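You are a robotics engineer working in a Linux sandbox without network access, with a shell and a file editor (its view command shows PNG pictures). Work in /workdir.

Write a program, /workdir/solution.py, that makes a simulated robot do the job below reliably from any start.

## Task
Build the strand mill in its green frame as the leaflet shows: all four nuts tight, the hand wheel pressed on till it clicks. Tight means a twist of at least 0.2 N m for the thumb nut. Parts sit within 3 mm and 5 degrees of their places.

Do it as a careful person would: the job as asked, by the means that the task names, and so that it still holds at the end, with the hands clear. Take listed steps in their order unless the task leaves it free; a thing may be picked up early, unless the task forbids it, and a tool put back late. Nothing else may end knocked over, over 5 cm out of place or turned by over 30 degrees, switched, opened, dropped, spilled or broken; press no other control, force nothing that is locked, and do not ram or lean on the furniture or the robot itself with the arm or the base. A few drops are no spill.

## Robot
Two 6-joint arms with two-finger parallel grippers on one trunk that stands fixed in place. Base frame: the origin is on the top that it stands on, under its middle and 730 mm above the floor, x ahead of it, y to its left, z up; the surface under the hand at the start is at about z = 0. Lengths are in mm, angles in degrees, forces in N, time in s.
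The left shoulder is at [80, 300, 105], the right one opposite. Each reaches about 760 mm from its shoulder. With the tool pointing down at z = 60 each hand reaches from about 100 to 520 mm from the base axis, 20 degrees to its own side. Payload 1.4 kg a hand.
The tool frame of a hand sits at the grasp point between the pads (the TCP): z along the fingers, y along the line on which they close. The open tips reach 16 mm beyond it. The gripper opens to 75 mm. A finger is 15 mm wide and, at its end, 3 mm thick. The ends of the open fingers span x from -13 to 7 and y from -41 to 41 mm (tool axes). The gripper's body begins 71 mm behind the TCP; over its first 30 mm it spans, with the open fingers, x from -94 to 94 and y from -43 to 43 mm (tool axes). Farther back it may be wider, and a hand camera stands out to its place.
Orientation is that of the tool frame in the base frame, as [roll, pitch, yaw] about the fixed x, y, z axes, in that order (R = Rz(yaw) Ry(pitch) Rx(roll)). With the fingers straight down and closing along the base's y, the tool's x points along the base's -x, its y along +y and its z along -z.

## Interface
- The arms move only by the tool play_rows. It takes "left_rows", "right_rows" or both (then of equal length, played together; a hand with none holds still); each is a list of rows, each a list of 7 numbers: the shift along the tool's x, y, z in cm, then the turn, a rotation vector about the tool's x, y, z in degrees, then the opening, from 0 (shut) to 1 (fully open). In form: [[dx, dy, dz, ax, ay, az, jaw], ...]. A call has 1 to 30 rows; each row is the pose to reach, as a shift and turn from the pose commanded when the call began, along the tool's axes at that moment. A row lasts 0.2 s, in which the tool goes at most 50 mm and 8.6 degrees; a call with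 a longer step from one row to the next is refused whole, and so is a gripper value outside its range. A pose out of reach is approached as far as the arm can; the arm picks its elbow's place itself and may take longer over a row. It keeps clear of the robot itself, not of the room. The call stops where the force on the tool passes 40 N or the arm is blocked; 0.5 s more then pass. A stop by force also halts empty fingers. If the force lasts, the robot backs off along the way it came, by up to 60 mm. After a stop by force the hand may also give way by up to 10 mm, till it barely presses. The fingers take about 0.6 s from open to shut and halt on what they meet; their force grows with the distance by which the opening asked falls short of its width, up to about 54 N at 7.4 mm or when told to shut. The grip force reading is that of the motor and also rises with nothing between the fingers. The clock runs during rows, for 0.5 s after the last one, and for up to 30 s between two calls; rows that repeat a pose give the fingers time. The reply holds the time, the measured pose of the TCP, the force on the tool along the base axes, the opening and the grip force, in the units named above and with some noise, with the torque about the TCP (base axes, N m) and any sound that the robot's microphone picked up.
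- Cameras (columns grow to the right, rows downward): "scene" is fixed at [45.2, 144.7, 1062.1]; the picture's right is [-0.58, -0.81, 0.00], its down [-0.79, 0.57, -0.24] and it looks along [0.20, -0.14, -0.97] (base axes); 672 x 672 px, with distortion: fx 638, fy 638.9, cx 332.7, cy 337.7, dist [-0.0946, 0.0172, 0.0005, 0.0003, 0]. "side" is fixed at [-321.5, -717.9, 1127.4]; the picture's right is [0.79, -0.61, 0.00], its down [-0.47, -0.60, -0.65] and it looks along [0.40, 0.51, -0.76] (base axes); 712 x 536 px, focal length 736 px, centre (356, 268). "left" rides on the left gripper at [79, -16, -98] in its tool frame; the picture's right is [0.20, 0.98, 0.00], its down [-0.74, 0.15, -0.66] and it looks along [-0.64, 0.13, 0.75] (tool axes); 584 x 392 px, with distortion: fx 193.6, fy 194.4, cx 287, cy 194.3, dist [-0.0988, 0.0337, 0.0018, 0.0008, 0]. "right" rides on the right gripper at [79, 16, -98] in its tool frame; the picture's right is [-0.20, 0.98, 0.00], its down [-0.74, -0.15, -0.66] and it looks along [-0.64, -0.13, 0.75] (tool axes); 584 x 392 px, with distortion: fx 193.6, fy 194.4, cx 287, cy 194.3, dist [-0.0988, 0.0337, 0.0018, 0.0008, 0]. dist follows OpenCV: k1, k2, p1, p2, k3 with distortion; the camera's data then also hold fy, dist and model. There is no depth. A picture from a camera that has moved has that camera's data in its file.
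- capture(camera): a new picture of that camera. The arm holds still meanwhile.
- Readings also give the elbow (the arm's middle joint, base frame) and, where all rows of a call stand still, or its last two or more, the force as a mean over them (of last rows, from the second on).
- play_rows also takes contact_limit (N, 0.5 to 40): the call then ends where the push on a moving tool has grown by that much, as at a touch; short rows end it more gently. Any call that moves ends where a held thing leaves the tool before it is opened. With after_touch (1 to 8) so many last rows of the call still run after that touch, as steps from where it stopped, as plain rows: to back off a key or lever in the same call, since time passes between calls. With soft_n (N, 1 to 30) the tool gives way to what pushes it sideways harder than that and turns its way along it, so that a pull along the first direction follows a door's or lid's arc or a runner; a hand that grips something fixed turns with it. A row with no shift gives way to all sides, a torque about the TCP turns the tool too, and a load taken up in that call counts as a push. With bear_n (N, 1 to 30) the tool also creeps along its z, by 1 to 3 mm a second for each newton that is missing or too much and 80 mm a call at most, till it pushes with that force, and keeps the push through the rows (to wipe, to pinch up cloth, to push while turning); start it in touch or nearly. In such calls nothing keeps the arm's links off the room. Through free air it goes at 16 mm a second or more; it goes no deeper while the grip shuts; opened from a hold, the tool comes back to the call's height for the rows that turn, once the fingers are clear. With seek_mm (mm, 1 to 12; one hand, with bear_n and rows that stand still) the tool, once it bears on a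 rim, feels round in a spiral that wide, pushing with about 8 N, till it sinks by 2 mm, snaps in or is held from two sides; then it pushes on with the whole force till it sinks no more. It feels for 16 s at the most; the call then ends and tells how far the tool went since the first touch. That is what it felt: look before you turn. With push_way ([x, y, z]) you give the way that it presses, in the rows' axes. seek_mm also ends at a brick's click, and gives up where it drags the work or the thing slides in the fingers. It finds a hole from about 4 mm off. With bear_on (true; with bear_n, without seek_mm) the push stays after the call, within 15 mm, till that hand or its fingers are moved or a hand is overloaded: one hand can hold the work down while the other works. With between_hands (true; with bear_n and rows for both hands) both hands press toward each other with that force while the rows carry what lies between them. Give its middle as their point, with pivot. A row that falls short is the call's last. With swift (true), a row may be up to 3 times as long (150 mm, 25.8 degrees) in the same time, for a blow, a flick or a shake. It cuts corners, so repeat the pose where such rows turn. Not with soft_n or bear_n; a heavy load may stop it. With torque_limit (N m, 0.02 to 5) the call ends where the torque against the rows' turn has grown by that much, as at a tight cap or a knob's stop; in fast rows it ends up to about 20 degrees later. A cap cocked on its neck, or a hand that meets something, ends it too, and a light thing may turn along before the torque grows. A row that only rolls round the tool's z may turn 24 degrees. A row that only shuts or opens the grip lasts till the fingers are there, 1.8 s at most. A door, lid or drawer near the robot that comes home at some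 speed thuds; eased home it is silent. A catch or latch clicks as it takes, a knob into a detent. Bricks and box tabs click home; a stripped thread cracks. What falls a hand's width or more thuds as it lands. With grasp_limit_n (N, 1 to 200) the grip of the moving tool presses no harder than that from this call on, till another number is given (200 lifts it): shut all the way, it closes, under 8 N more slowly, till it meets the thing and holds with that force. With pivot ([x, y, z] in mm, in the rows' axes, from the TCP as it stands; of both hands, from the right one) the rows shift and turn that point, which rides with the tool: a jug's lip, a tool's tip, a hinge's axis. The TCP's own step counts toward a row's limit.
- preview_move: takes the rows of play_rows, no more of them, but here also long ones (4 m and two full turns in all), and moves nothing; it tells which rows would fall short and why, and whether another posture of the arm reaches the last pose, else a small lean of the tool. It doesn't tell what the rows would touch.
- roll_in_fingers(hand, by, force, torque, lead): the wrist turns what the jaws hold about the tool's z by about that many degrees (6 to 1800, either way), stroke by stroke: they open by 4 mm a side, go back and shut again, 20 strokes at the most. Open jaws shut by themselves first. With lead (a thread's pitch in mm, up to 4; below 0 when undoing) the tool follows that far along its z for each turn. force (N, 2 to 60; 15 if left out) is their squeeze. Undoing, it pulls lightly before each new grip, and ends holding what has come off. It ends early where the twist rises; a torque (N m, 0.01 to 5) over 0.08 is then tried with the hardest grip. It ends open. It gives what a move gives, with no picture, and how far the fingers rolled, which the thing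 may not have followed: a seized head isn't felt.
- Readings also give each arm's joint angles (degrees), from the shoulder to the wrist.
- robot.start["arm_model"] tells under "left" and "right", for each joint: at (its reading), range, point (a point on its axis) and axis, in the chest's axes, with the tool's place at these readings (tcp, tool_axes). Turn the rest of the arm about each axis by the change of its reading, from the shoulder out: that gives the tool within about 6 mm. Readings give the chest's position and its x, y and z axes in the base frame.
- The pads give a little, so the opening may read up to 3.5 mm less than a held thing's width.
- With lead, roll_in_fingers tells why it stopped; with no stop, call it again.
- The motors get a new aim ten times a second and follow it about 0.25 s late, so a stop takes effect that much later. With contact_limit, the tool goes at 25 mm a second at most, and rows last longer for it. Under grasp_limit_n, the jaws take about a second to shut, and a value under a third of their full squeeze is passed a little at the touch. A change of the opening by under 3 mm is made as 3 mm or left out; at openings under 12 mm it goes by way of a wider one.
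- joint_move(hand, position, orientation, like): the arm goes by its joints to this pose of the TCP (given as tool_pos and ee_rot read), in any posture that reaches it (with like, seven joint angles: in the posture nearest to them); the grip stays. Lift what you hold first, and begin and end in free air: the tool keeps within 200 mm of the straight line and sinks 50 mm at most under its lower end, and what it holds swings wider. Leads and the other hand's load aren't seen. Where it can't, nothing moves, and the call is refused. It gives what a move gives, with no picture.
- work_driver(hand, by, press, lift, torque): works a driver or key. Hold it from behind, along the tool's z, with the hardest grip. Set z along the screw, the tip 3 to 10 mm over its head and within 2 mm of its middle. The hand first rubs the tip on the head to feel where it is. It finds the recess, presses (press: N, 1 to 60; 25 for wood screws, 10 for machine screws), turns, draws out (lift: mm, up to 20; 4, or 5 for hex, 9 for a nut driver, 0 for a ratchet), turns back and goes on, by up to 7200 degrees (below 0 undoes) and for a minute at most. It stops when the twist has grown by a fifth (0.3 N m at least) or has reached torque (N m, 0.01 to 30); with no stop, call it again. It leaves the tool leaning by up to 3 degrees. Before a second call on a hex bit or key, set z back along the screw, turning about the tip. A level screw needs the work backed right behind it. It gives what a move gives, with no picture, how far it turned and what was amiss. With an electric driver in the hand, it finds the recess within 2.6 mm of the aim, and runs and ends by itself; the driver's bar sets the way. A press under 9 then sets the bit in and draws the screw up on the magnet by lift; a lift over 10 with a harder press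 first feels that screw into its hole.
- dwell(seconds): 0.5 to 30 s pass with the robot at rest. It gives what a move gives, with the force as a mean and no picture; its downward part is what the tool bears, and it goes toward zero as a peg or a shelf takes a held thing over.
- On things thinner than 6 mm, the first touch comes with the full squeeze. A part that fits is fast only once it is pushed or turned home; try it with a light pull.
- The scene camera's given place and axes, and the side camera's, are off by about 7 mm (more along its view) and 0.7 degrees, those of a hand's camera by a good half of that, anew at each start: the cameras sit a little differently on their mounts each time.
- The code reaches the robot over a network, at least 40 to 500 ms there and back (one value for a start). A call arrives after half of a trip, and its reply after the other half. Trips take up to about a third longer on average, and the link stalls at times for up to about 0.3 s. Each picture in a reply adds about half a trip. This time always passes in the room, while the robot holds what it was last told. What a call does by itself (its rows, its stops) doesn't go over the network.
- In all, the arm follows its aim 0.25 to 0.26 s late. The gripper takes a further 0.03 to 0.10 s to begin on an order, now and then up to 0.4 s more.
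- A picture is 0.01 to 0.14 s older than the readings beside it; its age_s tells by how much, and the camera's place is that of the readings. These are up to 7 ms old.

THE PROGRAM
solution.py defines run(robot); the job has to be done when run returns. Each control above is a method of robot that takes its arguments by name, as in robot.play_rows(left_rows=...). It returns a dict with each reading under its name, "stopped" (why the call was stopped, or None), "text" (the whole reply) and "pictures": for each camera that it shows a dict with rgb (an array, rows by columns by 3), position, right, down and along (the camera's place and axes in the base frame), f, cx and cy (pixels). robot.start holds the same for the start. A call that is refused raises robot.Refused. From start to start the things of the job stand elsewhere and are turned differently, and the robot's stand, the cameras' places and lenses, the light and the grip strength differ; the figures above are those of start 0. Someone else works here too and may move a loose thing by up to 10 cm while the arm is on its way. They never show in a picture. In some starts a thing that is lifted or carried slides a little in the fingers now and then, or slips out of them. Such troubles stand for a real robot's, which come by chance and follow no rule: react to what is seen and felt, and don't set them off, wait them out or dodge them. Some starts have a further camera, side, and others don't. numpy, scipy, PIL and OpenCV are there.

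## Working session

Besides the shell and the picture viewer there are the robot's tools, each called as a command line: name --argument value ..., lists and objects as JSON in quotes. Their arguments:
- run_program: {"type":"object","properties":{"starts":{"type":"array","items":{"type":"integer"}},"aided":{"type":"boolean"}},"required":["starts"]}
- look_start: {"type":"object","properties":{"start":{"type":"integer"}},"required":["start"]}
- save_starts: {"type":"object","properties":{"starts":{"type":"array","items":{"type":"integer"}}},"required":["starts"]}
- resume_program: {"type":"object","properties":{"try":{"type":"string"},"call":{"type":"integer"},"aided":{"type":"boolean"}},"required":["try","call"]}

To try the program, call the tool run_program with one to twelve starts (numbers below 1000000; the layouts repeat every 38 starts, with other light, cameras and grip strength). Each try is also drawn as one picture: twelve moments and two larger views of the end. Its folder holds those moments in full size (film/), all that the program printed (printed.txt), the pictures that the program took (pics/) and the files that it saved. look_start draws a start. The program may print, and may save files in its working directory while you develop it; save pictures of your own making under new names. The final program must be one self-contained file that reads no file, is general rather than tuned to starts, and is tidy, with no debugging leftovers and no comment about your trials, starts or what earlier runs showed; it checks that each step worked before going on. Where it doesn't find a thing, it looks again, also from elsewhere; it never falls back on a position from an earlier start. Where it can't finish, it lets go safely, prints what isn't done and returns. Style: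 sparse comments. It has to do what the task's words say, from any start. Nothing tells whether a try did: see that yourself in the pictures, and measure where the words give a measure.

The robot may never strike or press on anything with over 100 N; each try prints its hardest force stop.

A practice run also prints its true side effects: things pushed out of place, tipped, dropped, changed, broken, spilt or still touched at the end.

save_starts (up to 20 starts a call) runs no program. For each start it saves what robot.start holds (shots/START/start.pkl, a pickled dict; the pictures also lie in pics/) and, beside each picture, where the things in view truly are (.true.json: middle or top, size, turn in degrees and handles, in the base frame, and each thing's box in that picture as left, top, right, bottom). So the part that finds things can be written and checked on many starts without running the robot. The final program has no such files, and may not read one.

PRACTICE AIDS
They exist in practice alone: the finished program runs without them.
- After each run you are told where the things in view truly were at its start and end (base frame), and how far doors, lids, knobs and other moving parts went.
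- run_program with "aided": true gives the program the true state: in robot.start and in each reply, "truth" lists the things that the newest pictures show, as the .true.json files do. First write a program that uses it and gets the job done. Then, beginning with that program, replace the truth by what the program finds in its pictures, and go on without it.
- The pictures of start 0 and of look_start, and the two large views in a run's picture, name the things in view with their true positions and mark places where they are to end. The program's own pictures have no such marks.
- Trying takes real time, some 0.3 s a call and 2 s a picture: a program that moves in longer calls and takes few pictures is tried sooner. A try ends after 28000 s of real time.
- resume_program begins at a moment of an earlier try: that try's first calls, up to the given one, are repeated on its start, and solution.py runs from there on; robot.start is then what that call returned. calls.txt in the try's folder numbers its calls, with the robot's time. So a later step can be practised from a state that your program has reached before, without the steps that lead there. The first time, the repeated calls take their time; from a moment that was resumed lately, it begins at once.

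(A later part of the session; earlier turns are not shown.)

View /workdir/m1.png

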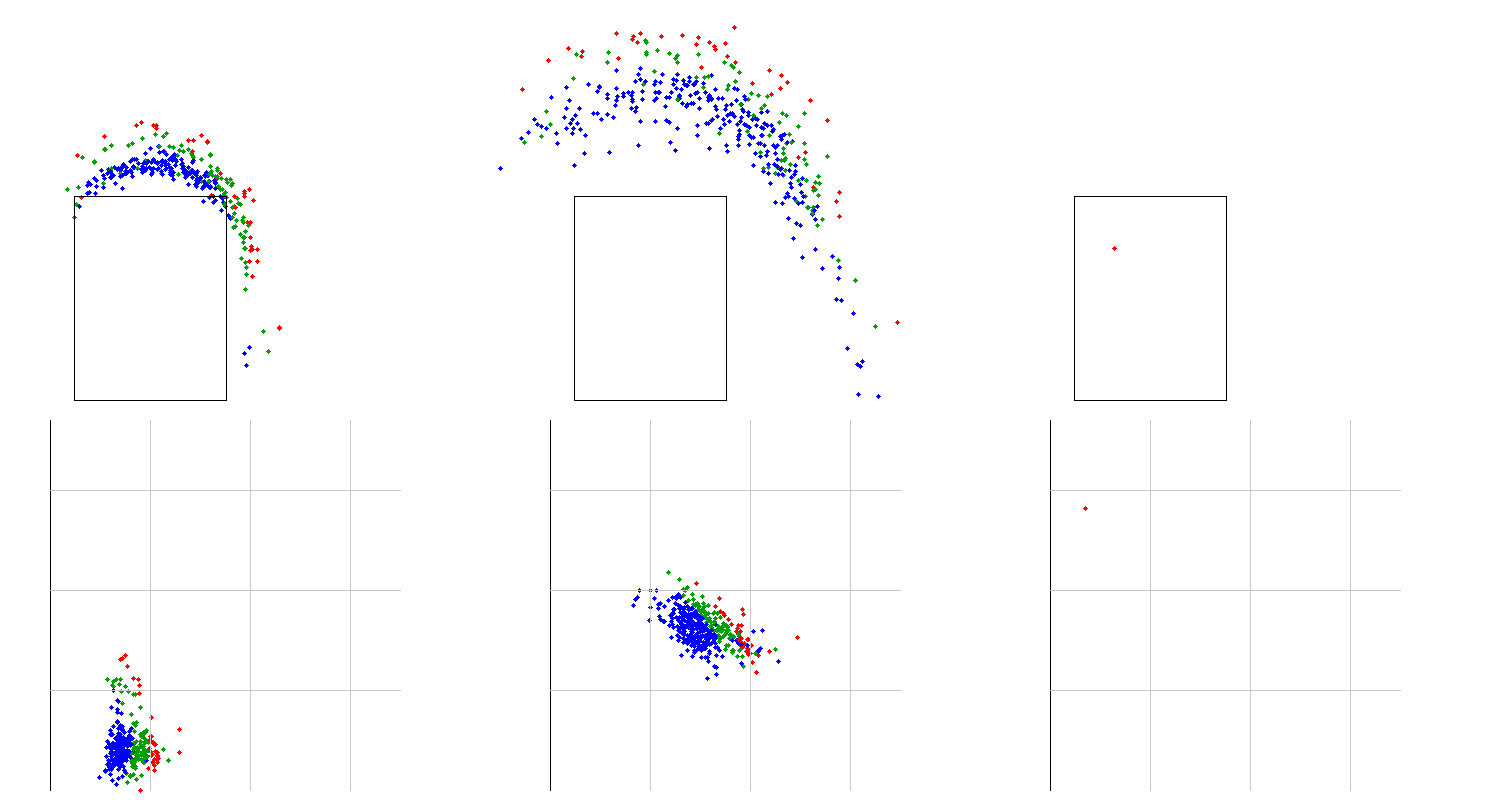

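```bash
cd /workdir/dev && wc -l geo.py see.py parts.py chain.py room.py find.py arm.py bench.py plan.py job.py && cat room.py
```

```text
   127 geo.py
   283 see.py
   116 parts.py
    96 chain.py
    74 room.py
   188 find.py
   229 arm.py
   384 bench.py
   255 plan.py
   525 job.py
  2277 total

# ---------------------------------------------------------------- keeping clear

class Hull:
    """Convex solids as planes, corners and points along their edges."""

    def __init__(self, solids, spacing=8):
        self.planes = [np.c_[s.normals, -s.offsets].astype(np.float32) for s in solids]
        self.corners = np.vstack([s.points for s in solids])
        self.lo, self.hi = self.corners.min(0), self.corners.max(0)
        self.wires = {fine: wire(solids, spacing * (1 if fine else 2.5)) for fine in (False, True)}

    def distance(self, points, horizon):
        """For each set of points, how near it comes."""
        flatted = points.reshape(-1, 3)
        near = np.flatnonzero(((flatted > self.lo - horizon) & (flatted < self.hi + horizon)).all(1))
        out = np.full(len(flatted), horizon, np.float32)
        if len(near):
            lifted = np.vstack([flatted[near].T, np.ones(len(near))]).astype(np.float32)
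            out[near] = np.minimum(np.min([(planes @ lifted).max(0) for planes in self.planes], 0), horizon)
        return out.reshape(points.shape[:-1]).min(-1)


# The wall behind the table, the window sill, and the neighbouring tables' things.
BEYOND = [[box((385, 600), pm(900), (0, 900))], [box((320, 600), (500, 900), (0, 300))]] + [
    [box(pm(600), (s * 740, s * 900), (0, 240))] for s in (-1, 1)]
HULLS = {}


def hull(solids):
    if id(solids) not in HULLS:
        HULLS[id(solids)] = solids, Hull(solids, 4 if solids in FINGERS.values() else 20 if solids in LIMBS else 8)
    return HULLS[id(solids)][1]


class Room:
    """The table and a list of (solids, pose, room to leave) as obstacles. Care, from 1 down, scales the room that the
    arm wants, and how much wider than a part the fingers open."""
    HORIZON = 24

    def __init__(self, items, floor=0.0, care=1.0):
        self.floor, self.care, self.play = floor, care, 3 + 13 * care
        self.items = [(hull(solids), inv(T), pad) for solids, T, pad in items]
        corners = [carry(T, hull(solids).corners) for solids, T, _ in items]
        self.corners = corners
        self.lo = np.array([c.min(0) - pad for c, (_, _, pad) in zip(corners, items)])
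        self.hi = np.array([c.max(0) + pad for c, (_, _, pad) in zip(corners, items)])

    def distance(self, solids, poses, fine=True, want=0):
        """How much room, over what it wants, a body has in each pose."""
        body, horizon = hull(solids), self.HORIZON + want
        cloud = carry(poses, body.wires[fine])
        out = np.minimum(cloud[..., 2].min(1) - self.floor, horizon)
        lo, hi = cloud.min(1)[:, None] - horizon, cloud.max(1)[:, None] + horizon
        near = ((self.lo < hi) & (self.hi > lo)).all(2)
        for k in np.flatnonzero(near.any(0)):
            (other, into, pad), rows = self.items[k], near[:, k]
            out[rows] = np.min([out[rows], other.distance(carry(into, cloud[rows]), horizon + pad) - pad,
                                body.distance(carry(inv(poses[rows]), self.corners[k]), horizon + pad) - pad], 0)
        return out - want

    def clearance(self, arm, tools, gap, held=None, fine=True, enough=-np.inf):
        """The room that the arm has at each tool pose; held is (solids, pose in the tool)."""
        tools = np.reshape(tools, (-1, 4, 4))
        links = arm.foot @ chain(joints(inv(arm.foot) @ tools))
        bodies = [(PALM, tools, 3), (WRIST, tools, 6)]
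        bodies += [(FINGERS[side], tools @ pose(EY * side * gap / 2), 0) for side in (-1, 1)]
        bodies += [(LIMBS[k], links[:, k], 10) for k in (3, 2)] + ([(held[0], tools @ held[1], 0)] if held else [])
        room = np.full(len(tools), float(self.HORIZON))
        for solids, poses, want in bodies:
            room = np.minimum(room, self.distance(solids, poses, fine, want * self.care))
            if np.any(room < enough):
                return room
        return np.minimum(room, arm.own_room(arm.solve(tools, rough=True), gap))
```

```bash
cd /workdir/dev && cat arm.py
```

```text
# ---------------------------------------------------------------- one arm

class Trouble(Exception):
    """A step did not go as it should."""


class Barred(Trouble):
    """The robot would not take the arm all the way."""


class Arm:
    """Moves an arm in the mill's axes, and learns from its pictures how the hand differs from its readings."""

    # Doubt in: the foot, the hand on its flange, what is left over nearby; per joint offset, sag, gain and play.
    DOUBT = np.array([(16, 16, 6, 0.8, 0.8, 1.5), (1.5, 1.5, 1.5, 0.4, 0.4, 0.7), (0.5, 0.5, 0.5, 0.15, 0.15, 0.15),
                      (1, 2, 2, 2, 2, 2), (0, 0.25, 0.3, 0.4, 1.5, 0), (0.2, 1, 0.4, 0.4, 1, 0.2),
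                      (0.04, 0.02, 0.02, 0.02, 0.04, 0.02)], float).ravel()
    USUAL = np.array([0, 10, 0, -30, 0, 0.0])

    def __init__(self, robot, name):
        self.robot, self.name, self.side = robot, name, 1 if name == "left" else -1
        x, y, _ = np.add(robot.start["arm_model"][name]["point"][0], robot.start["chest position"])
        self.base = self.origin = flat(x, y)
        self.x, self.P = np.zeros(42), np.diag(self.DOUBT ** 2)
        self.x[[36, 40]] = -0.07
        self.q, self.play, self.trim = None, np.zeros(6), np.zeros(6)
        self.part = self.grip = self.width = self.refuge = self.trying = None
        self.sounds, self.snags = [], []
        self.parked = np.array([62.0 * self.side, -5, -25, -19, 0, 0])
        self.note(robot.start)
        self.aim, self.jaw, self.adrift = self.read, self.gap, False
        shot = Shot(robot.start["pictures"][name])
        self.lens = self.listed_lens = inv(self.read) @ shot.T
        self.find_fingers(shot)

    def find_fingers(self, shot):
        T = inv(self.lens)
        scene = [(placed(FINGERS[-1][:3], pose(-EY * self.gap / 2)) + placed(FINGERS[1][:3], pose(EY * self.gap / 2)), T),
                 ([box((-94, 4), pm(60), (-101, -60), "finger")], T)]
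        fit = Fit(shot, scene, 0, adjoint(self.listed_lens) @ spread(4, 0.4), (16, 10, 6, 4, 3, 2, 2), inv(self.listed_lens))
        print(self.name, 'fingers %.2f' % fit.score, inv(fit.T)[:3, 3] - self.listed_lens[:3, 3])  #D
        if fit.score > 0.3:
            self.lens = inv(fit.T)

    def note(self, reply):
        self.reply, self.gap = reply, reply[self.name + "_finger_gap"]
        self.force = np.array(reply.get(self.name + "_mean force", reply[self.name + "_ft_force"]), float)
        self.sounds += [reply["heard"]] if reply.get("heard") else []
        self.torque = np.array(reply[self.name + "_wrist_torque"], float)
        turned = Rotation.from_euler("xyz", reply[self.name + "_ee_rot"], degrees=True).as_matrix()
        self.moved_to(pose(reply[self.name + "_tool_pos"], turned))

    def moved_to(self, read):
        q = joints(inv(self.base) @ read)
        if self.q is not None:
            step = q - self.q
            self.play = np.clip(self.play + np.sign(step) * np.maximum(np.abs(step) - 0.06, 0) / 0.08, -1, 1)
            keep = np.ones(42)
            keep[12:18] = np.exp(-norm(step) / 25)
            self.x *= keep
            self.P = self.P * np.outer(keep, keep) + np.diag((1 - keep ** 2) * self.DOUBT ** 2)
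        self.read, self.q = read, q

    def bend(self, q, x):
        """What to add to read joint angles."""
        offset, sag, gain, play = np.moveaxis(x[..., 18:].reshape(*x.shape[:-1], 4, 6), -2, 0)
        torque = gravity(q, self.part.kind.mass if self.part else 0) - (0, 8, 5.5, 0.3, 0, 0)
        return offset + sag * torque + gain * np.radians(q - self.USUAL) + play * self.play

    def tool_for(self, x):
        return self.origin @ twist(x[..., :6]) @ chain(self.q + self.bend(self.q, x))[..., 6, :, :] @ twist(
            x[..., 6:12] + x[..., 12:18])

    @property
    def tool(self):
        return self.tool_for(self.x)

    @property
    def foot(self):
        return self.origin @ twist(self.x[:6])

    def solve(self, tools, rough=False):
        """The readings at which the hand would truly be in these poses."""
        true = joints(inv(self.foot) @ tools @ inv(twist(self.x[6:12] + self.x[12:18])))
        if rough:
            return true - self.x[18:24] - self.x[30:36] * np.radians(true - self.USUAL)
        return true - self.bend(true - self.bend(true, self.x), self.x)

    def body(self, parked=False):
        links = self.foot @ chain(self.parked if parked else joints(inv(self.foot) @ self.tool))
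        return [(LIMBS[k], links[k]) for k in range(5)] + hand_scene(links[6], self.gap) + [(WRIST, links[6])]

    def run(self, qs, jaws=None, **options):
        """Plays one row for each set of joint angles."""
        jaws = np.full(len(qs), self.jaw) if jaws is None else jaws
        poses = self.base @ chain(qs)[:, 6]
        for k in range(0, len(poses), 30):
            steps = untwist(inv(self.aim) @ poses[k:k + 30]) * (0.1, 0.1, 0.1, 1, 1, 1)
            rows = np.c_[steps, np.clip(np.array(jaws[k:k + 30]) / 75, 0, 1)]
            try:
                self.note(self.robot.play_rows(**{self.name + "_rows": rows.tolist()}, **options))
            except self.robot.Refused as refusal:
                raise Trouble(f"the {self.name} arm refused a move: {refusal}") from refusal
            self.aim, self.jaw = poses[k:k + 30][-1], jaws[k:k + 30][-1]
            stopped = self.reply["stopped"]
            if stopped:
                self.aim, self.trim, self.adrift = self.read, np.zeros(6), True
                if "torque_limit" in options and "torque" in stopped:
                    return True
                raise Trouble(f"the {self.name} arm {stopped}")
            if np.abs(steps).max() > 0.01 and any("out of reach" in key for key in self.reply):
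                self.aim_here()
                raise Barred(f"the {self.name} arm fell short")
            if self.part and self.jaw == 0 and not self.holds():
                raise Trouble(f"the {self.part.kind.name} slipped out")
        return False

    def aim_here(self):
        """Makes the pose where the hand is the commanded one; after a stop that is known only roughly."""
        self.aim, self.trim, self.adrift = self.read, np.zeros(6), True
        turn = Rotation.from_matrix(self.aim[:3, :3]).as_euler("xyz", degrees=True)
        with contextlib.suppress(self.robot.Refused):
            self.note(self.robot.joint_move(hand=self.name, position=self.aim[:3, 3].tolist(), orientation=turn.tolist(),
                                            like=self.reply[self.name + "_joint angles"]))
            self.adrift = False

    def follow(self, qs, pace=42, **options):
        """Goes along a line of joint angles at so many mm a row, and more gently near its ends."""
        qs = np.vstack([joints(inv(self.base) @ self.aim), np.clip(qs, LOWEST - (0, 20, 10, 0, 0, 0) + 0.3, HIGHEST - 0.3)])
        qs = np.vstack([qs[0]] + [np.linspace(a, b, int(np.abs(b - a).max()) + 2)[1:] for a, b in zip(qs, qs[1:])])
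        tools = chain(qs)[:, 6]
        steps = untwist(inv(tools[:-1]) @ tools[1:])
        length, angle = norm(steps[:, :3], axis=1), norm(steps[:, 3:], axis=1)
        gone = np.cumsum(length + angle)
        speed = np.minimum(pace, 6 + 0.7 * np.minimum(gone, gone[-1] - gone))
        clock = np.r_[0, np.cumsum(np.maximum(length / speed, angle / np.minimum(8, speed / 2)) + 1e-6)]
        ticks = np.linspace(0, clock[-1], int(clock[-1]) + 2)[1:]
        rows = np.column_stack([np.interp(ticks, clock, column) for column in qs.T])
        return self.run(np.vstack([rows, rows[-1]]), **options)

    def slide(self, goal, pace=20, **options):
        """Moves the hand straight to a pose."""
        start = self.tool
        step = untwist(inv(start) @ goal)
        shares = np.linspace(0, 1, int(norm(step) / 8) + 2)[1:, None]
        return self.follow(self.solve(start @ twist(step * shares)) + self.trim, pace, **options)

    def reach(self, goal, within=1.0, tries=4, pace=20):
        """Slides to a pose and makes up for what the joints lack; gives what is left."""
        for k in range(tries):
            try:
                self.slide(goal, pace)
            except Barred:
                say('barred', self.robot.n, untwist(inv(goal) @ self.tool))  #D
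                return untwist(inv(goal) @ self.tool)
            miss = untwist(inv(goal) @ self.tool)
            if max(norm(miss[:3]), norm(miss[3:]) * 0.7) < within or k == tries - 1:
                return miss
            self.trim = np.clip(self.trim + 0.7 / (1 + k / 2) * (self.solve(goal) - self.q), -3, 3)

    def set_jaw(self, gap, rows=2, **options):
        return self.run(np.tile(joints(inv(self.base) @ self.aim), (rows, 1)), np.full(rows, float(gap)), **options)

    def own_room(self, q, gap):
        """How far the hand stays from where the robot bars it: round each foot and round its own upper arm."""
        links, span = chain(q), 2 * abs(self.base[1, 3])
        points = np.array([(0, 1, 7), (0, -1, 7), (78, -20 * self.side, -136), (-29, 0, -67)])
        points = carry(links[..., 6, :, :], points + np.multiply.outer(gap, np.outer((0.5, -0.5, 0, 0), EY)))
        upper = carry(inv(links[..., 1, :, :]), points)
        points[..., 1] = (points[..., 1] + span / 2) % span - span / 2
        rods = ((upper, EZ * 9, EZ * 264, 11), (points, EZ * 0, EZ * 116, 0), (points, (0, -85, 23), (0, 85, 23), 18))
        return np.min([norm(p - np.clip(p, lo, hi), axis=-1) + thin - (71, 71, 82, 129) for p, lo, hi, thin in rods], (0, -1))

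    def qualms(self, tools):
        """A cost for poses near those that have given trouble."""
        return sum(12 * (norm(tools[..., :3, 3] - snag[:3, 3], axis=-1) < 25)
                   * ramp((tools[..., :3, :3] * snag[:3, :3]).sum((-1, -2)), 2.7, 3) for snag in self.snags)

    def is_parked(self):
        return np.abs(self.q - self.parked).max() < 10

    def holds(self):
        return self.gap > min(self.width - 4.5, self.width / 2)

    def back_out(self):
        """Draws the hand back, the way it went in, to where it last was free."""
        if self.refuge:
            point, way = self.refuge
            depth = (self.tool[:3, 3] - point) @ way
            if depth > 2:
                self.slide(shifted(self.tool, -way * depth), 10)

    def look(self):
        shot = Shot(self.robot.capture(camera=self.name)["pictures"][self.name])
        self.moved_to(shot.T @ inv(self.listed_lens))
        shot.T = self.tool @ self.lens
        return shot

    def in_view(self, held=True):
        """What of the hand, and in it, the camera sees."""
        T = inv(self.lens)
        return hand_scene(T, self.gap) + ([(self.part.kind.solids, T @ self.grip)] if self.part and held else [])

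    def sight(self, shot, solids, T, others, reaches, free=np.zeros((6, 1)), start=None, least=0.3):
        """Fits a thing, free to have the given twists, and learns from it; the fit gets the thing's pose."""
        def seen(x, at):
            return inv(self.tool_for(x) @ self.lens) @ at

        expected = seen(self.x, T)
        H = untwist(inv(expected) @ seen(self.x + 0.01 * np.eye(42), T)).T / 0.01
        noise = spread(0.25, 0.08) ** 2
        S = H @ self.P @ H.T + free @ free.T + noise
        fit = Fit(shot, [(solids, expected if start is None else start)] + list(others), 0,
                  np.linalg.cholesky(S), reaches, expected)
        fit.place = shot.T @ fit.T
        fit.good = fit.score > (least / 2.5 if fit.agree > 0.6 else least) and fit.count > 12 and fit.surprise < 9
        if fit.good:
            pull, x = np.zeros(6), self.x
            for _ in range(3):
                fit.place = T @ twist(free @ free.T @ pull)
                pull += np.linalg.solve(S, untwist(inv(seen(x, fit.place)) @ fit.T) - noise @ pull)
                x = self.x + self.P @ H.T @ pull
            info = fit.info * min(1, 80 / fit.count)
            gain = self.P @ H.T
            self.x, self.P = x, self.P - gain @ info @ inv(np.eye(6) + S @ info) @ gain.T
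            self.P = (self.P + self.P.T) / 2
            shot.T = self.tool @ self.lens
        return fit
```

```bash
cd /workdir/dev && cat bench.py
```

```text
# ---------------------------------------------------------------- what is where

KIT = {BRASS: 4, SPACER: 2, NUT: 4, WHEEL: 1, STEEL: 1, RED: 1, BAR: 2, GUIDE: 1}


class Part:
    """A part is astray while it may lie in any way, and askew while it lies on something other than the table."""

    def __init__(self, kind, T, holder=None, astray=False, askew=False):
        self.kind, self.T, self.holder, self.astray, self.askew = kind, T, holder, astray, askew
        self.state, self.sure, self.shifts = "loose", False, 0
        self.seen_by, self.ribs = set(), 0.0


def lean(heading_, forward):
    return rot(EZ * heading_) @ rot(-EY * forward) @ DOWN


def posture_cost(q):
    room = leeway(q)
    return np.where(room > 3.5, (np.maximum(14 - room, 0) / 4) ** 2, np.inf)


class Bench:
    """The arms, what stands on the table, and ways round it."""

    def __init__(self, robot):
        self.robot = robot
        self.arms = [Arm(robot, name) for name in ("left", "right")]
        self.parts, self.holders, self.shots, self.fallen, self.mirages = [], {}, [], set(), []
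        self.leaflet = self.overhead = self.lost_at = self.still = None
        self.empty = []
        self.margin, self.squeeze = 25.0, 0.0
        self.random = np.random.default_rng(0)

    def robot_items(self, but=None, parked=False):
        centre = np.mean([arm.foot @ inv(arm.base) for arm in self.arms], 0)
        items = [(MAST, flat(*centre[:2, 3], 0, heading(centre)))]
        items += [(FOOT, flat(*arm.foot[:2, 3], 0, heading(arm.foot))) for arm in self.arms]
        return items + [item for arm in self.arms if arm is not but for item in arm.body(parked)]

    def things(self, but=()):
        items = [(holder.solids, T) for holder, T in self.holders.items()]
        return items + [(p.kind.solids, p.T) for p in self.parts if p.state != "held" and p not in but]

    def room(self, arm, but=(), now=False):
        """What an arm has to keep clear of: now, or with the other arm parked."""
        items = [(FRAME, np.eye(4), self.margin)] + [(solids, np.eye(4), self.margin) for solids in BEYOND]
        loose = [p for p in self.parts if p.state == "loose" and not p.holder and p not in but]
        items += [(solids, T, self.margin) for solids, T in self.things([*but, *loose])]
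        items += [(p.kind.solids, p.T, self.margin - self.squeeze) for p in loose]
        items += [(solids, T, self.margin + (3.0 if solids is FOOT else 8.0 if solids is MAST else 45.0))
                  for solids, T in self.robot_items(arm, parked=not now)]
        unseen = ([box((90, 300), pm(330), (0, 270))], np.eye(4), 0.0)
        items.append(unseen if self.leaflet is None else (LEAFLET, self.leaflet, 8.0 + self.margin - 2 * self.squeeze))
        return Room(items, 2.5 * self.margin, 1 - self.squeeze / 9)

    def around(self, shot, but=(), frame=True):
        """The things that may hide others in a shot."""
        view = inv(shot.T)
        return [(solids, view @ T) for solids, T in [(FRAME, np.eye(4))] * frame + self.things(but)]

    def hide(self, shot, arm=None):
        view = inv(shot.T)
        shot.hidden |= silhouette(shot, [(solids, view @ T) for solids, T in self.robot_items(arm)], 3)
        if arm:
            body = [box((-94, 8), pm(75), (-130, -55), "finger")]
            shot.hidden |= silhouette(shot, arm.in_view() + [(body, inv(arm.lens))], 2)
        return shot

    def in_reach(self, p):
        near = min(norm(p[:2] - arm.foot[:2, 3]) for arm in self.arms)
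        at = carry(self.arms[0].base @ inv(self.arms[0].foot), p)
        return near < 680 and at[0] > -20 and norm(p[:2]) < 600 and p[0] < 330

    # ------------------------------------------------------------ getting about

    def travel(self, arm, goal, jaw=None, way=-EZ):
        """Takes the hand round everything to a pose, from which it will go in along a way; a load is carried low."""
        if arm.adrift:
            arm.aim_here()
        jaw = arm.jaw if jaw is None else jaw
        gap, held = max(arm.gap, jaw), arm.part and (arm.part.kind.solids, arm.grip)
        room, foot = self.room(arm, now=True), arm.foot
        ends = np.array([arm.tool, goal])
        slack = room.clearance(arm, ends, gap, held, fine=False)
        nodes = list(joints(inv(foot) @ ends))
        for T, q in zip(ends, nodes[:2]):
            nodes += [joints(inv(foot) @ shifted(T, EZ * dz)) for dz in (20, 45, 80, 125, 175)]
            nodes += [joints(inv(foot) @ T @ pose(-EZ * dz)) for dz in (30, 70)]
            nodes += [q - (0, back, 0, 0, 0, 0) for back in (10, 20, 35)]
            nodes += [(q[0], -25, 0, -15, 0, roll) for roll in (0, q[5])]

        def line(a, b):
            return np.linspace(a, b, int(np.abs((b - a) * (2, 2, 1.5, 1, 1, 0.6)).max() / 3.5) + 2)

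        def free(a, b, wide):
            tools = foot @ chain(line(a, b))[:, 6]
            away = np.array([norm(untwist(inv(T) @ tools), axis=1) for T in ends])
            need = np.minimum(wide, (slack[:, None] - 1.5 + 0.14 * away).min(0))
            return (room.clearance(arm, tools, gap, held, False, need) >= need).all()

        for wide in (16, 16, 10, 6):
            nodes = nodes[:2] + [np.array(q, float) for q in nodes[2:] if leeway(np.array(q)) > 6]
            high = np.maximum(chain(np.array(nodes))[:, 6, 2, 3] - 220, 0) * (0.4 if held else 0)
            cost = norm((np.array(nodes)[:, None] - np.array(nodes)) * (1.5, 1.5, 1.2, 0.8, 0.8, 0.6), axis=2)
            cost += 4 + high + high[:, None]
            known = set()
            while True:
                before = dijkstra(cost, indices=1, return_predecessors=True)[1]
                if before[0] < 0:
                    break
                path = [0]
                while path[-1] != 1:
                    path.append(before[path[-1]])
                for a, b in zip(path, path[1:]):
                    if (a, b) not in known and not free(nodes[a], nodes[b], wide):
                        cost[a, b] = cost[b, a] = 0
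                        break
                    known.add((a, b))
                else:
                    qs = np.vstack([line(nodes[a], nodes[b])[1:] for a, b in zip(path, path[1:])])
                    arm.jaw, arm.refuge = jaw, None
                    arm.trim *= bool(arm.part)
                    arm.follow(arm.solve(foot @ chain(qs)[:, 6]) + arm.trim)
                    arm.refuge = goal[:3, 3], way
                    return
            nodes += list(np.array(nodes)[self.random.integers(2, size=24)]
                          + self.random.normal((0, -15, 0, 0, 0, 0), (12, 15, 15, 15, 15, 25), (24, 6)))
        raise Trouble(f"no free way for the {arm.name} arm")

    def folded(self, arm, swings):
        """A folded posture, swung outward by one of these angles and drawn back till it has room."""
        room = self.room(arm)
        for back, swing in itertools.product(range(0, 31, 10), swings):
            q = np.array([swing * arm.side, -5 - back, -25 + back / 2, -19, 0, 0])
            if room.clearance(arm, arm.foot @ chain(q)[6], 75, None, False)[0] > 16:
                return q
        return arm.parked

    def park(self, arm):
        if not arm.is_parked():
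            self.travel(arm, arm.foot @ chain(arm.parked)[6])

    def use(self, arm):
        for other in self.arms:
            if other is not arm:
                self.park(other)

    def viewpoints(self, arm, point, distance, screens):
        """Poses, best first, from which the hand's camera sees a point well."""
        bearing = np.degrees(np.arctan2(*(point - arm.foot[:3, 3])[1::-1]))
        ray = unit(np.array([-0.36, 0.1 * arm.side, 1]))
        tools, costs = [], []
        for swing, forward, share in itertools.product(range(-100, 101, 20), range(-10, 51, 10), (0.85, 1, 1.25, 1.6, 2.1)):
            R = lean(bearing + swing, forward)
            tools.append(pose(point - R @ (arm.lens[:3, 3] + ray * distance * share), R))
            costs.append((swing / 50) ** 2 + ((forward - 10) / 16) ** 2 + (np.log(share) / 0.2) ** 2)
        tools = np.array(tools)
        qs = arm.solve(tools, rough=True)
        costs = np.array(costs) + posture_cost(qs)
        ways = unit(carry(tools, arm.lens[:3, 3][None])[:, 0] - point)
        for solids, T in screens:
            lines = carry(inv(T), point + ways[:, None] * np.arange(25, 200, 4)[:, None])
            costs += 12 * ramp(hull(solids).distance(lines, 12), 12, 0)
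        room = self.room(arm)
        costs += 10 * ramp(arm.own_room(qs, 75), 35, 15) + arm.qualms(tools)
        while np.isfinite(costs).any():
            k = costs.argmin()
            costs[k] = np.inf
            if room.clearance(arm, tools[k], 75, None, False, 14)[0] >= 14:
                costs += 30 * ramp(ways @ ways[k], 0.85, 0.95)
                yield tools[k]

    def views(self, arm, point, distance, count=1, screened=True):
        """Pictures of a point from so many different sides."""
        screens = [(FRAME, np.eye(4))] + [(p.kind.solids, p.T) for p in self.parts if p.state == "placed"]
        for T in itertools.islice(self.viewpoints(arm, point, distance, screens if screened else ()), count):
            self.use(arm)
            try:
                self.travel(arm, T, 75)
            except Trouble:
                say('no view', traceback.format_exc()[-90:], self.robot.n)  #D
                arm.snags.append(T)
                continue
            yield self.hide(arm.look(), arm)

    def nearest_arm(self, point):
        return min(self.arms, key=lambda arm: abs(norm(point[:2] - arm.foot[:2, 3]) - 230))

    # ------------------------------------------------------------ looking round

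    def sight_frame(self, arm, shot):
        """Sets the arm's calibration by the frame, if a shot shows enough of it."""
        others = arm.in_view() + self.around(shot, frame=False)
        before = arm.tool  #D
        fit = arm.sight(shot, FRAME, np.eye(4), others, (5, 3, 2, 2), least=0.4) if self.margin < 10 else None
        if fit is None or not fit.good:
            start = cover(shot, FRAME, inv(shot.T), 45 if self.margin > 10 else 15)[2]
            fit = arm.sight(shot, FRAME, np.eye(4), others, (20, 14, 9, 6, 4, 3, 2, 2), start=start, least=0.4)
        print('  frame %s %.2f n%.0f s%.1f' % (arm.name, fit.score, fit.count, fit.surprise), fit.good, self.robot.n, untwist(inv(before) @ arm.tool))  #D
        NOTE('frame', shot, fit)  #D
        return fit.good

    def from_above(self, swing=None):
        """A picture of the scene camera, with the arms parked, or folded at another swing."""
        for arm in self.arms:
            q = arm.parked if swing is None else self.folded(arm, [swing])
            if np.abs(arm.q - q).max() > 10:
                self.travel(arm, arm.foot @ chain(q)[6])
        shot = Shot(self.robot.capture(camera="scene")["pictures"]["scene"])
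        shot.T = self.overhead.T
        return self.hide(shot)

    def find_mill(self, reply):
        """Takes the mill's axes from the frame, if the scene camera shows it."""
        shot, base = Shot(reply["pictures"]["scene"]), self.arms[0].origin @ inv(self.arms[0].base)
        shot.T = base @ shot.T
        points = blobs(self.hide(shot), "green", 30, 12, 90, lambda p: norm((p - carry(base, EX * 325))[:2]) < 450)
        fit = best_fit(shot, FRAME, np.eye(4), points[:6], range(-90, 91, 10), 50, loose=3)
        if fit and fit.score > 0.35:
            for arm in self.arms:
                arm.origin = inv(fit.place) @ arm.origin
            shot.T, self.overhead = inv(fit.T), shot

    def clear_view(self):
        """Finds the mill, and parks the arms where they have room and hide little."""
        self.find_mill(self.robot.start)
        for arm in self.arms:
            back = min(range(0, 60, 5), key=lambda d: abs(chain(arm.q - (0, d, 0, 0, 0, 0))[6, 2, 3] - 340))
            arm.follow([arm.q - (0, back, 0, 0, 0, 0)])
        for swing in (0, 20, -20):
            if self.overhead is None:
                for arm in self.arms:
                    arm.follow([(swing * arm.side, *arm.q[1:])])
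                self.find_mill(self.robot.capture(camera="scene"))
        if self.overhead is None:
            raise Trouble("the green frame is not to be seen")
        for arm in self.arms:
            arm.parked = self.folded(arm, (62, 80, 100))
        self.use(None)
        self.find_mill(self.robot.capture(camera="scene"))

    def spot_leaflet(self):
        T, merit = find_leaflet(self.shots)
        print('leaflet', T[:2, 3], heading(T), merit)  #D
        if merit > 0.55:
            self.leaflet = T

    def hunches(self):
        """Where a part that has dropped may have come to sit."""
        homes = [(kind, T @ home) for holder, T in self.holders.items() for kind, home in holder.parts]
        homes += [(seat.kind, seat.out(seat.T, seat.stop)) for seat in self.empty]
        return [(kind, T) for kind, T in homes if all(p.state == "held" or p.astray or norm(p.T[:3, 3] - T[:3, 3]) > 9 for p in self.parts)]

    def make_out(self, shot, kind, point, reach, astray, but=()):
        kinds = [other for other in KIT if other.paint == kind.paint != "steel" or other is kind]
        return identify(shot, kinds, point, reach, [(FRAME, np.eye(4))] + self.things(but), astray, self.hunches() if astray else [])

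    def odds_at(self, point):
        return 1.0 if self.lost_at is None else 1 / (1 + (norm(point - self.lost_at) / 250) ** 2)

    def spot_things(self, shot):
        """Adds the holders and loose parts in a shot that are not known yet."""
        view, hidden = inv(shot.T), shot.hidden

        def plain(p):
            far = norm(shot.T[:3, 3] - p)
            return self.in_reach(p) and shot.T[2, 3] - p[2] > 0.42 * far and far < 2.4 * shot.focal[0]

        def unknown(p):
            taken = [q.T[:3, 3] for q in self.parts if q.state == "loose" and not q.holder]
            return plain(p) and all(norm((p - q)[:2]) > 24 for q in taken) and all(norm((p - q)[:2]) > 15 for q in self.mirages)

        def new(p):
            uv = self.overhead.project(p)
            still = self.lost_at is not None and self.still is not None and self.overhead.shows(uv) and self.still[int(uv[1]), int(uv[0])]
            return unknown(p) and not still

        def cover_up(paints):
            scene = [([s for s in solids if s.paint in paints], T) for solids, T in self.around(shot)]
            shot.hidden = hidden | silhouette(shot, scene + [(LEAFLET, view @ T) for T in [self.leaflet] if T is not None], 2)

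        for holder in HOLDERS:
            if holder not in self.holders:
                cover_up(PAINTS)
                fit = find_holder(shot, holder, plain)
                if fit and fit.score > 0.3 and fit.share > 0.3:
                    self.holders[holder] = fit.place
                    self.parts += [Part(kind, fit.place @ T, holder) for kind, T in holder.parts]
                    print('holder', holder.paint, fit.place[:2, 3], heading(fit.place), '%.2f %.2f' % (fit.score, fit.share))  #D
        for kind in KIT:
            astray = kind in self.fallen and kind in self.missing()
            if astray or kind is BRASS or kind in self.missing() and kind in (SPACER, NUT, WHEEL):
                z, least, most, alike = PATCHES[kind.paint]
                cover_up((kind.paint, *alike) if astray else PAINTS)
                allowed = new if astray else unknown
                points = busy_spots(shot, z, allowed) if kind.paint == "steel" else blobs(shot, kind.paint, z, least, most, allowed)
                homes = [T[:3, 3] for other, T in self.hunches() if astray and other is kind and shot.shows(shot.project(T[:3, 3]), 15)]
                shot.hidden = hidden if astray else shot.hidden
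                fits = [fit for p in points + homes for fit in self.make_out(shot, kind, p, 25, astray)[:1]]
                for fit in sorted(fits, key=lambda f: -f.merit * self.odds_at(f.place[:3, 3])):
                    print('  spot', fit.kind.name, fit.place[:3, 3], 'm%.0f s%.2f h%.2f' % (fit.merit, fit.score, fit.share), self.robot.n)  #D
                    at = fit.place[:3, 3]
                    possible = allowed(at) or unknown(at) and any(norm(at - home) < 10 for home in homes)
                    if possible and plausible(fit, astray) and (fit.kind in self.missing() or kind.paint != "steel"):
                        self.parts.append(Part(fit.kind, fit.place, None, astray, fit.askew))
                        (say if astray else print)('part', fit.kind.name, fit.place[:3, 3], round(heading(fit.place)), '%.1f %.2f %.2f' % (fit.place[2, 2], fit.score, fit.share), self.robot.n)  #D
        shot.hidden = hidden

    def in_plain_view(self, shot, part):
        points = carry(inv(shot.T) @ part.T, part.kind.corners[::max(1, len(part.kind.corners) // 12)] * 0.8)
        uv = shot.pixels(points)
        if points[:, 2].min() < 30 or norm(points[0]) > 2 * shot.focal[0] or not shot.shows(uv, 10).all():
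            return False
        screens = self.around(shot, [part]) + [(LEAFLET, inv(shot.T) @ self.leaflet)] * (self.leaflet is not None)
        column, row = uv.astype(int).T
        return ((cast(screens, unit(points))[0] > norm(points, axis=1)) & ~shot.hidden[row, column]).mean() > 0.85

    def forget(self, part):
        self.parts.remove(part)
        if part.sure or part.holder:
            self.fallen.add(part.kind)
            self.lost_at, self.still = part.T[:3, 3] * (1, 1, 0) + EZ * 15, None
        (say if part.sure else print)('forget', part.kind.name, part.T[:3, 3], self.robot.n)  #D

    def review(self, shot):
        """Brings the loose parts that a shot shows up to date; one is gone where only the bare table shows."""
        for part in list(self.parts):
            if part.state == "loose" and not part.holder and self.in_plain_view(shot, part):
                colours = shot.rgb[silhouette(shot, [(part.kind.solids, inv(shot.T) @ part.T)], 2) & ~shot.hidden]
                low, high = np.percentile(colours, (10, 90), axis=0)
                print('  review', part.kind.name, part.T[:3, 3], '%.2f' % (low / high).min())  #D
                if (low / high).min() > 0.75 and low.min() > 0.5:
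                    self.forget(part)
                elif not (part.astray or part.askew or part.seen_by) and part.kind.paint != "steel":
                    rest = pose(EZ * part.T[2, 3], part.T[:3, :3])
                    _, share, T = next(guesses(shot, part.kind.solids, rest, part.T[:3, 3], [0], 14))
                    part.T = T if share > 0.2 else part.T
        self.spot_things(shot)

    def missing(self):
        return [h for h in HOLDERS if h not in self.holders] + [
            kind for kind, count in KIT.items() if sum(p.kind is kind for p in self.parts) < count]

    def glances(self):
        """Pictures from above, and of where a part was lost."""
        shot = self.from_above()
        self.still = unchanged(shot, self.overhead)
        yield shot
        if self.lost_at is not None:
            yield from self.views(self.nearest_arm(self.lost_at), self.lost_at, 200, 2)
        yield from map(self.from_above, (100, 20))

    def search(self, kind):
        """Glances round for all that is missing, and goes over the table from near by while a holder or one of a kind is."""
        for shot in self.glances():
            self.review(shot)
            if not self.missing():
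                return
        spots = [np.array([x, y, 15.0]) for y in range(-480, 481, 160) for x in (-300, -110, 80)]
        for spot in sorted(filter(self.in_reach, spots), key=lambda p: -self.odds_at(p)):
            if not {kind, *HOLDERS} & {*self.missing()}:
                return
            for shot in self.views(self.nearest_arm(spot), spot, 260):
                self.review(shot)

    def survey(self):
        self.clear_view()
        self.shots = [self.overhead]
        self.spot_leaflet()
        self.spot_things(self.overhead)
        for margin, distance, count in ((25.0, 300, 1), (6.0, 250, 3)):
            self.margin = margin
            for arm in self.arms:
                for shot in self.views(arm, EZ * 60, distance, count, screened=False):
                    if self.sight_frame(arm, shot) and count > 1:
                        self.shots.append(shot)
        self.margin = 0.0
        self.spot_leaflet()
        for shot in self.shots:
            if self.missing():
                self.spot_things(shot)
```

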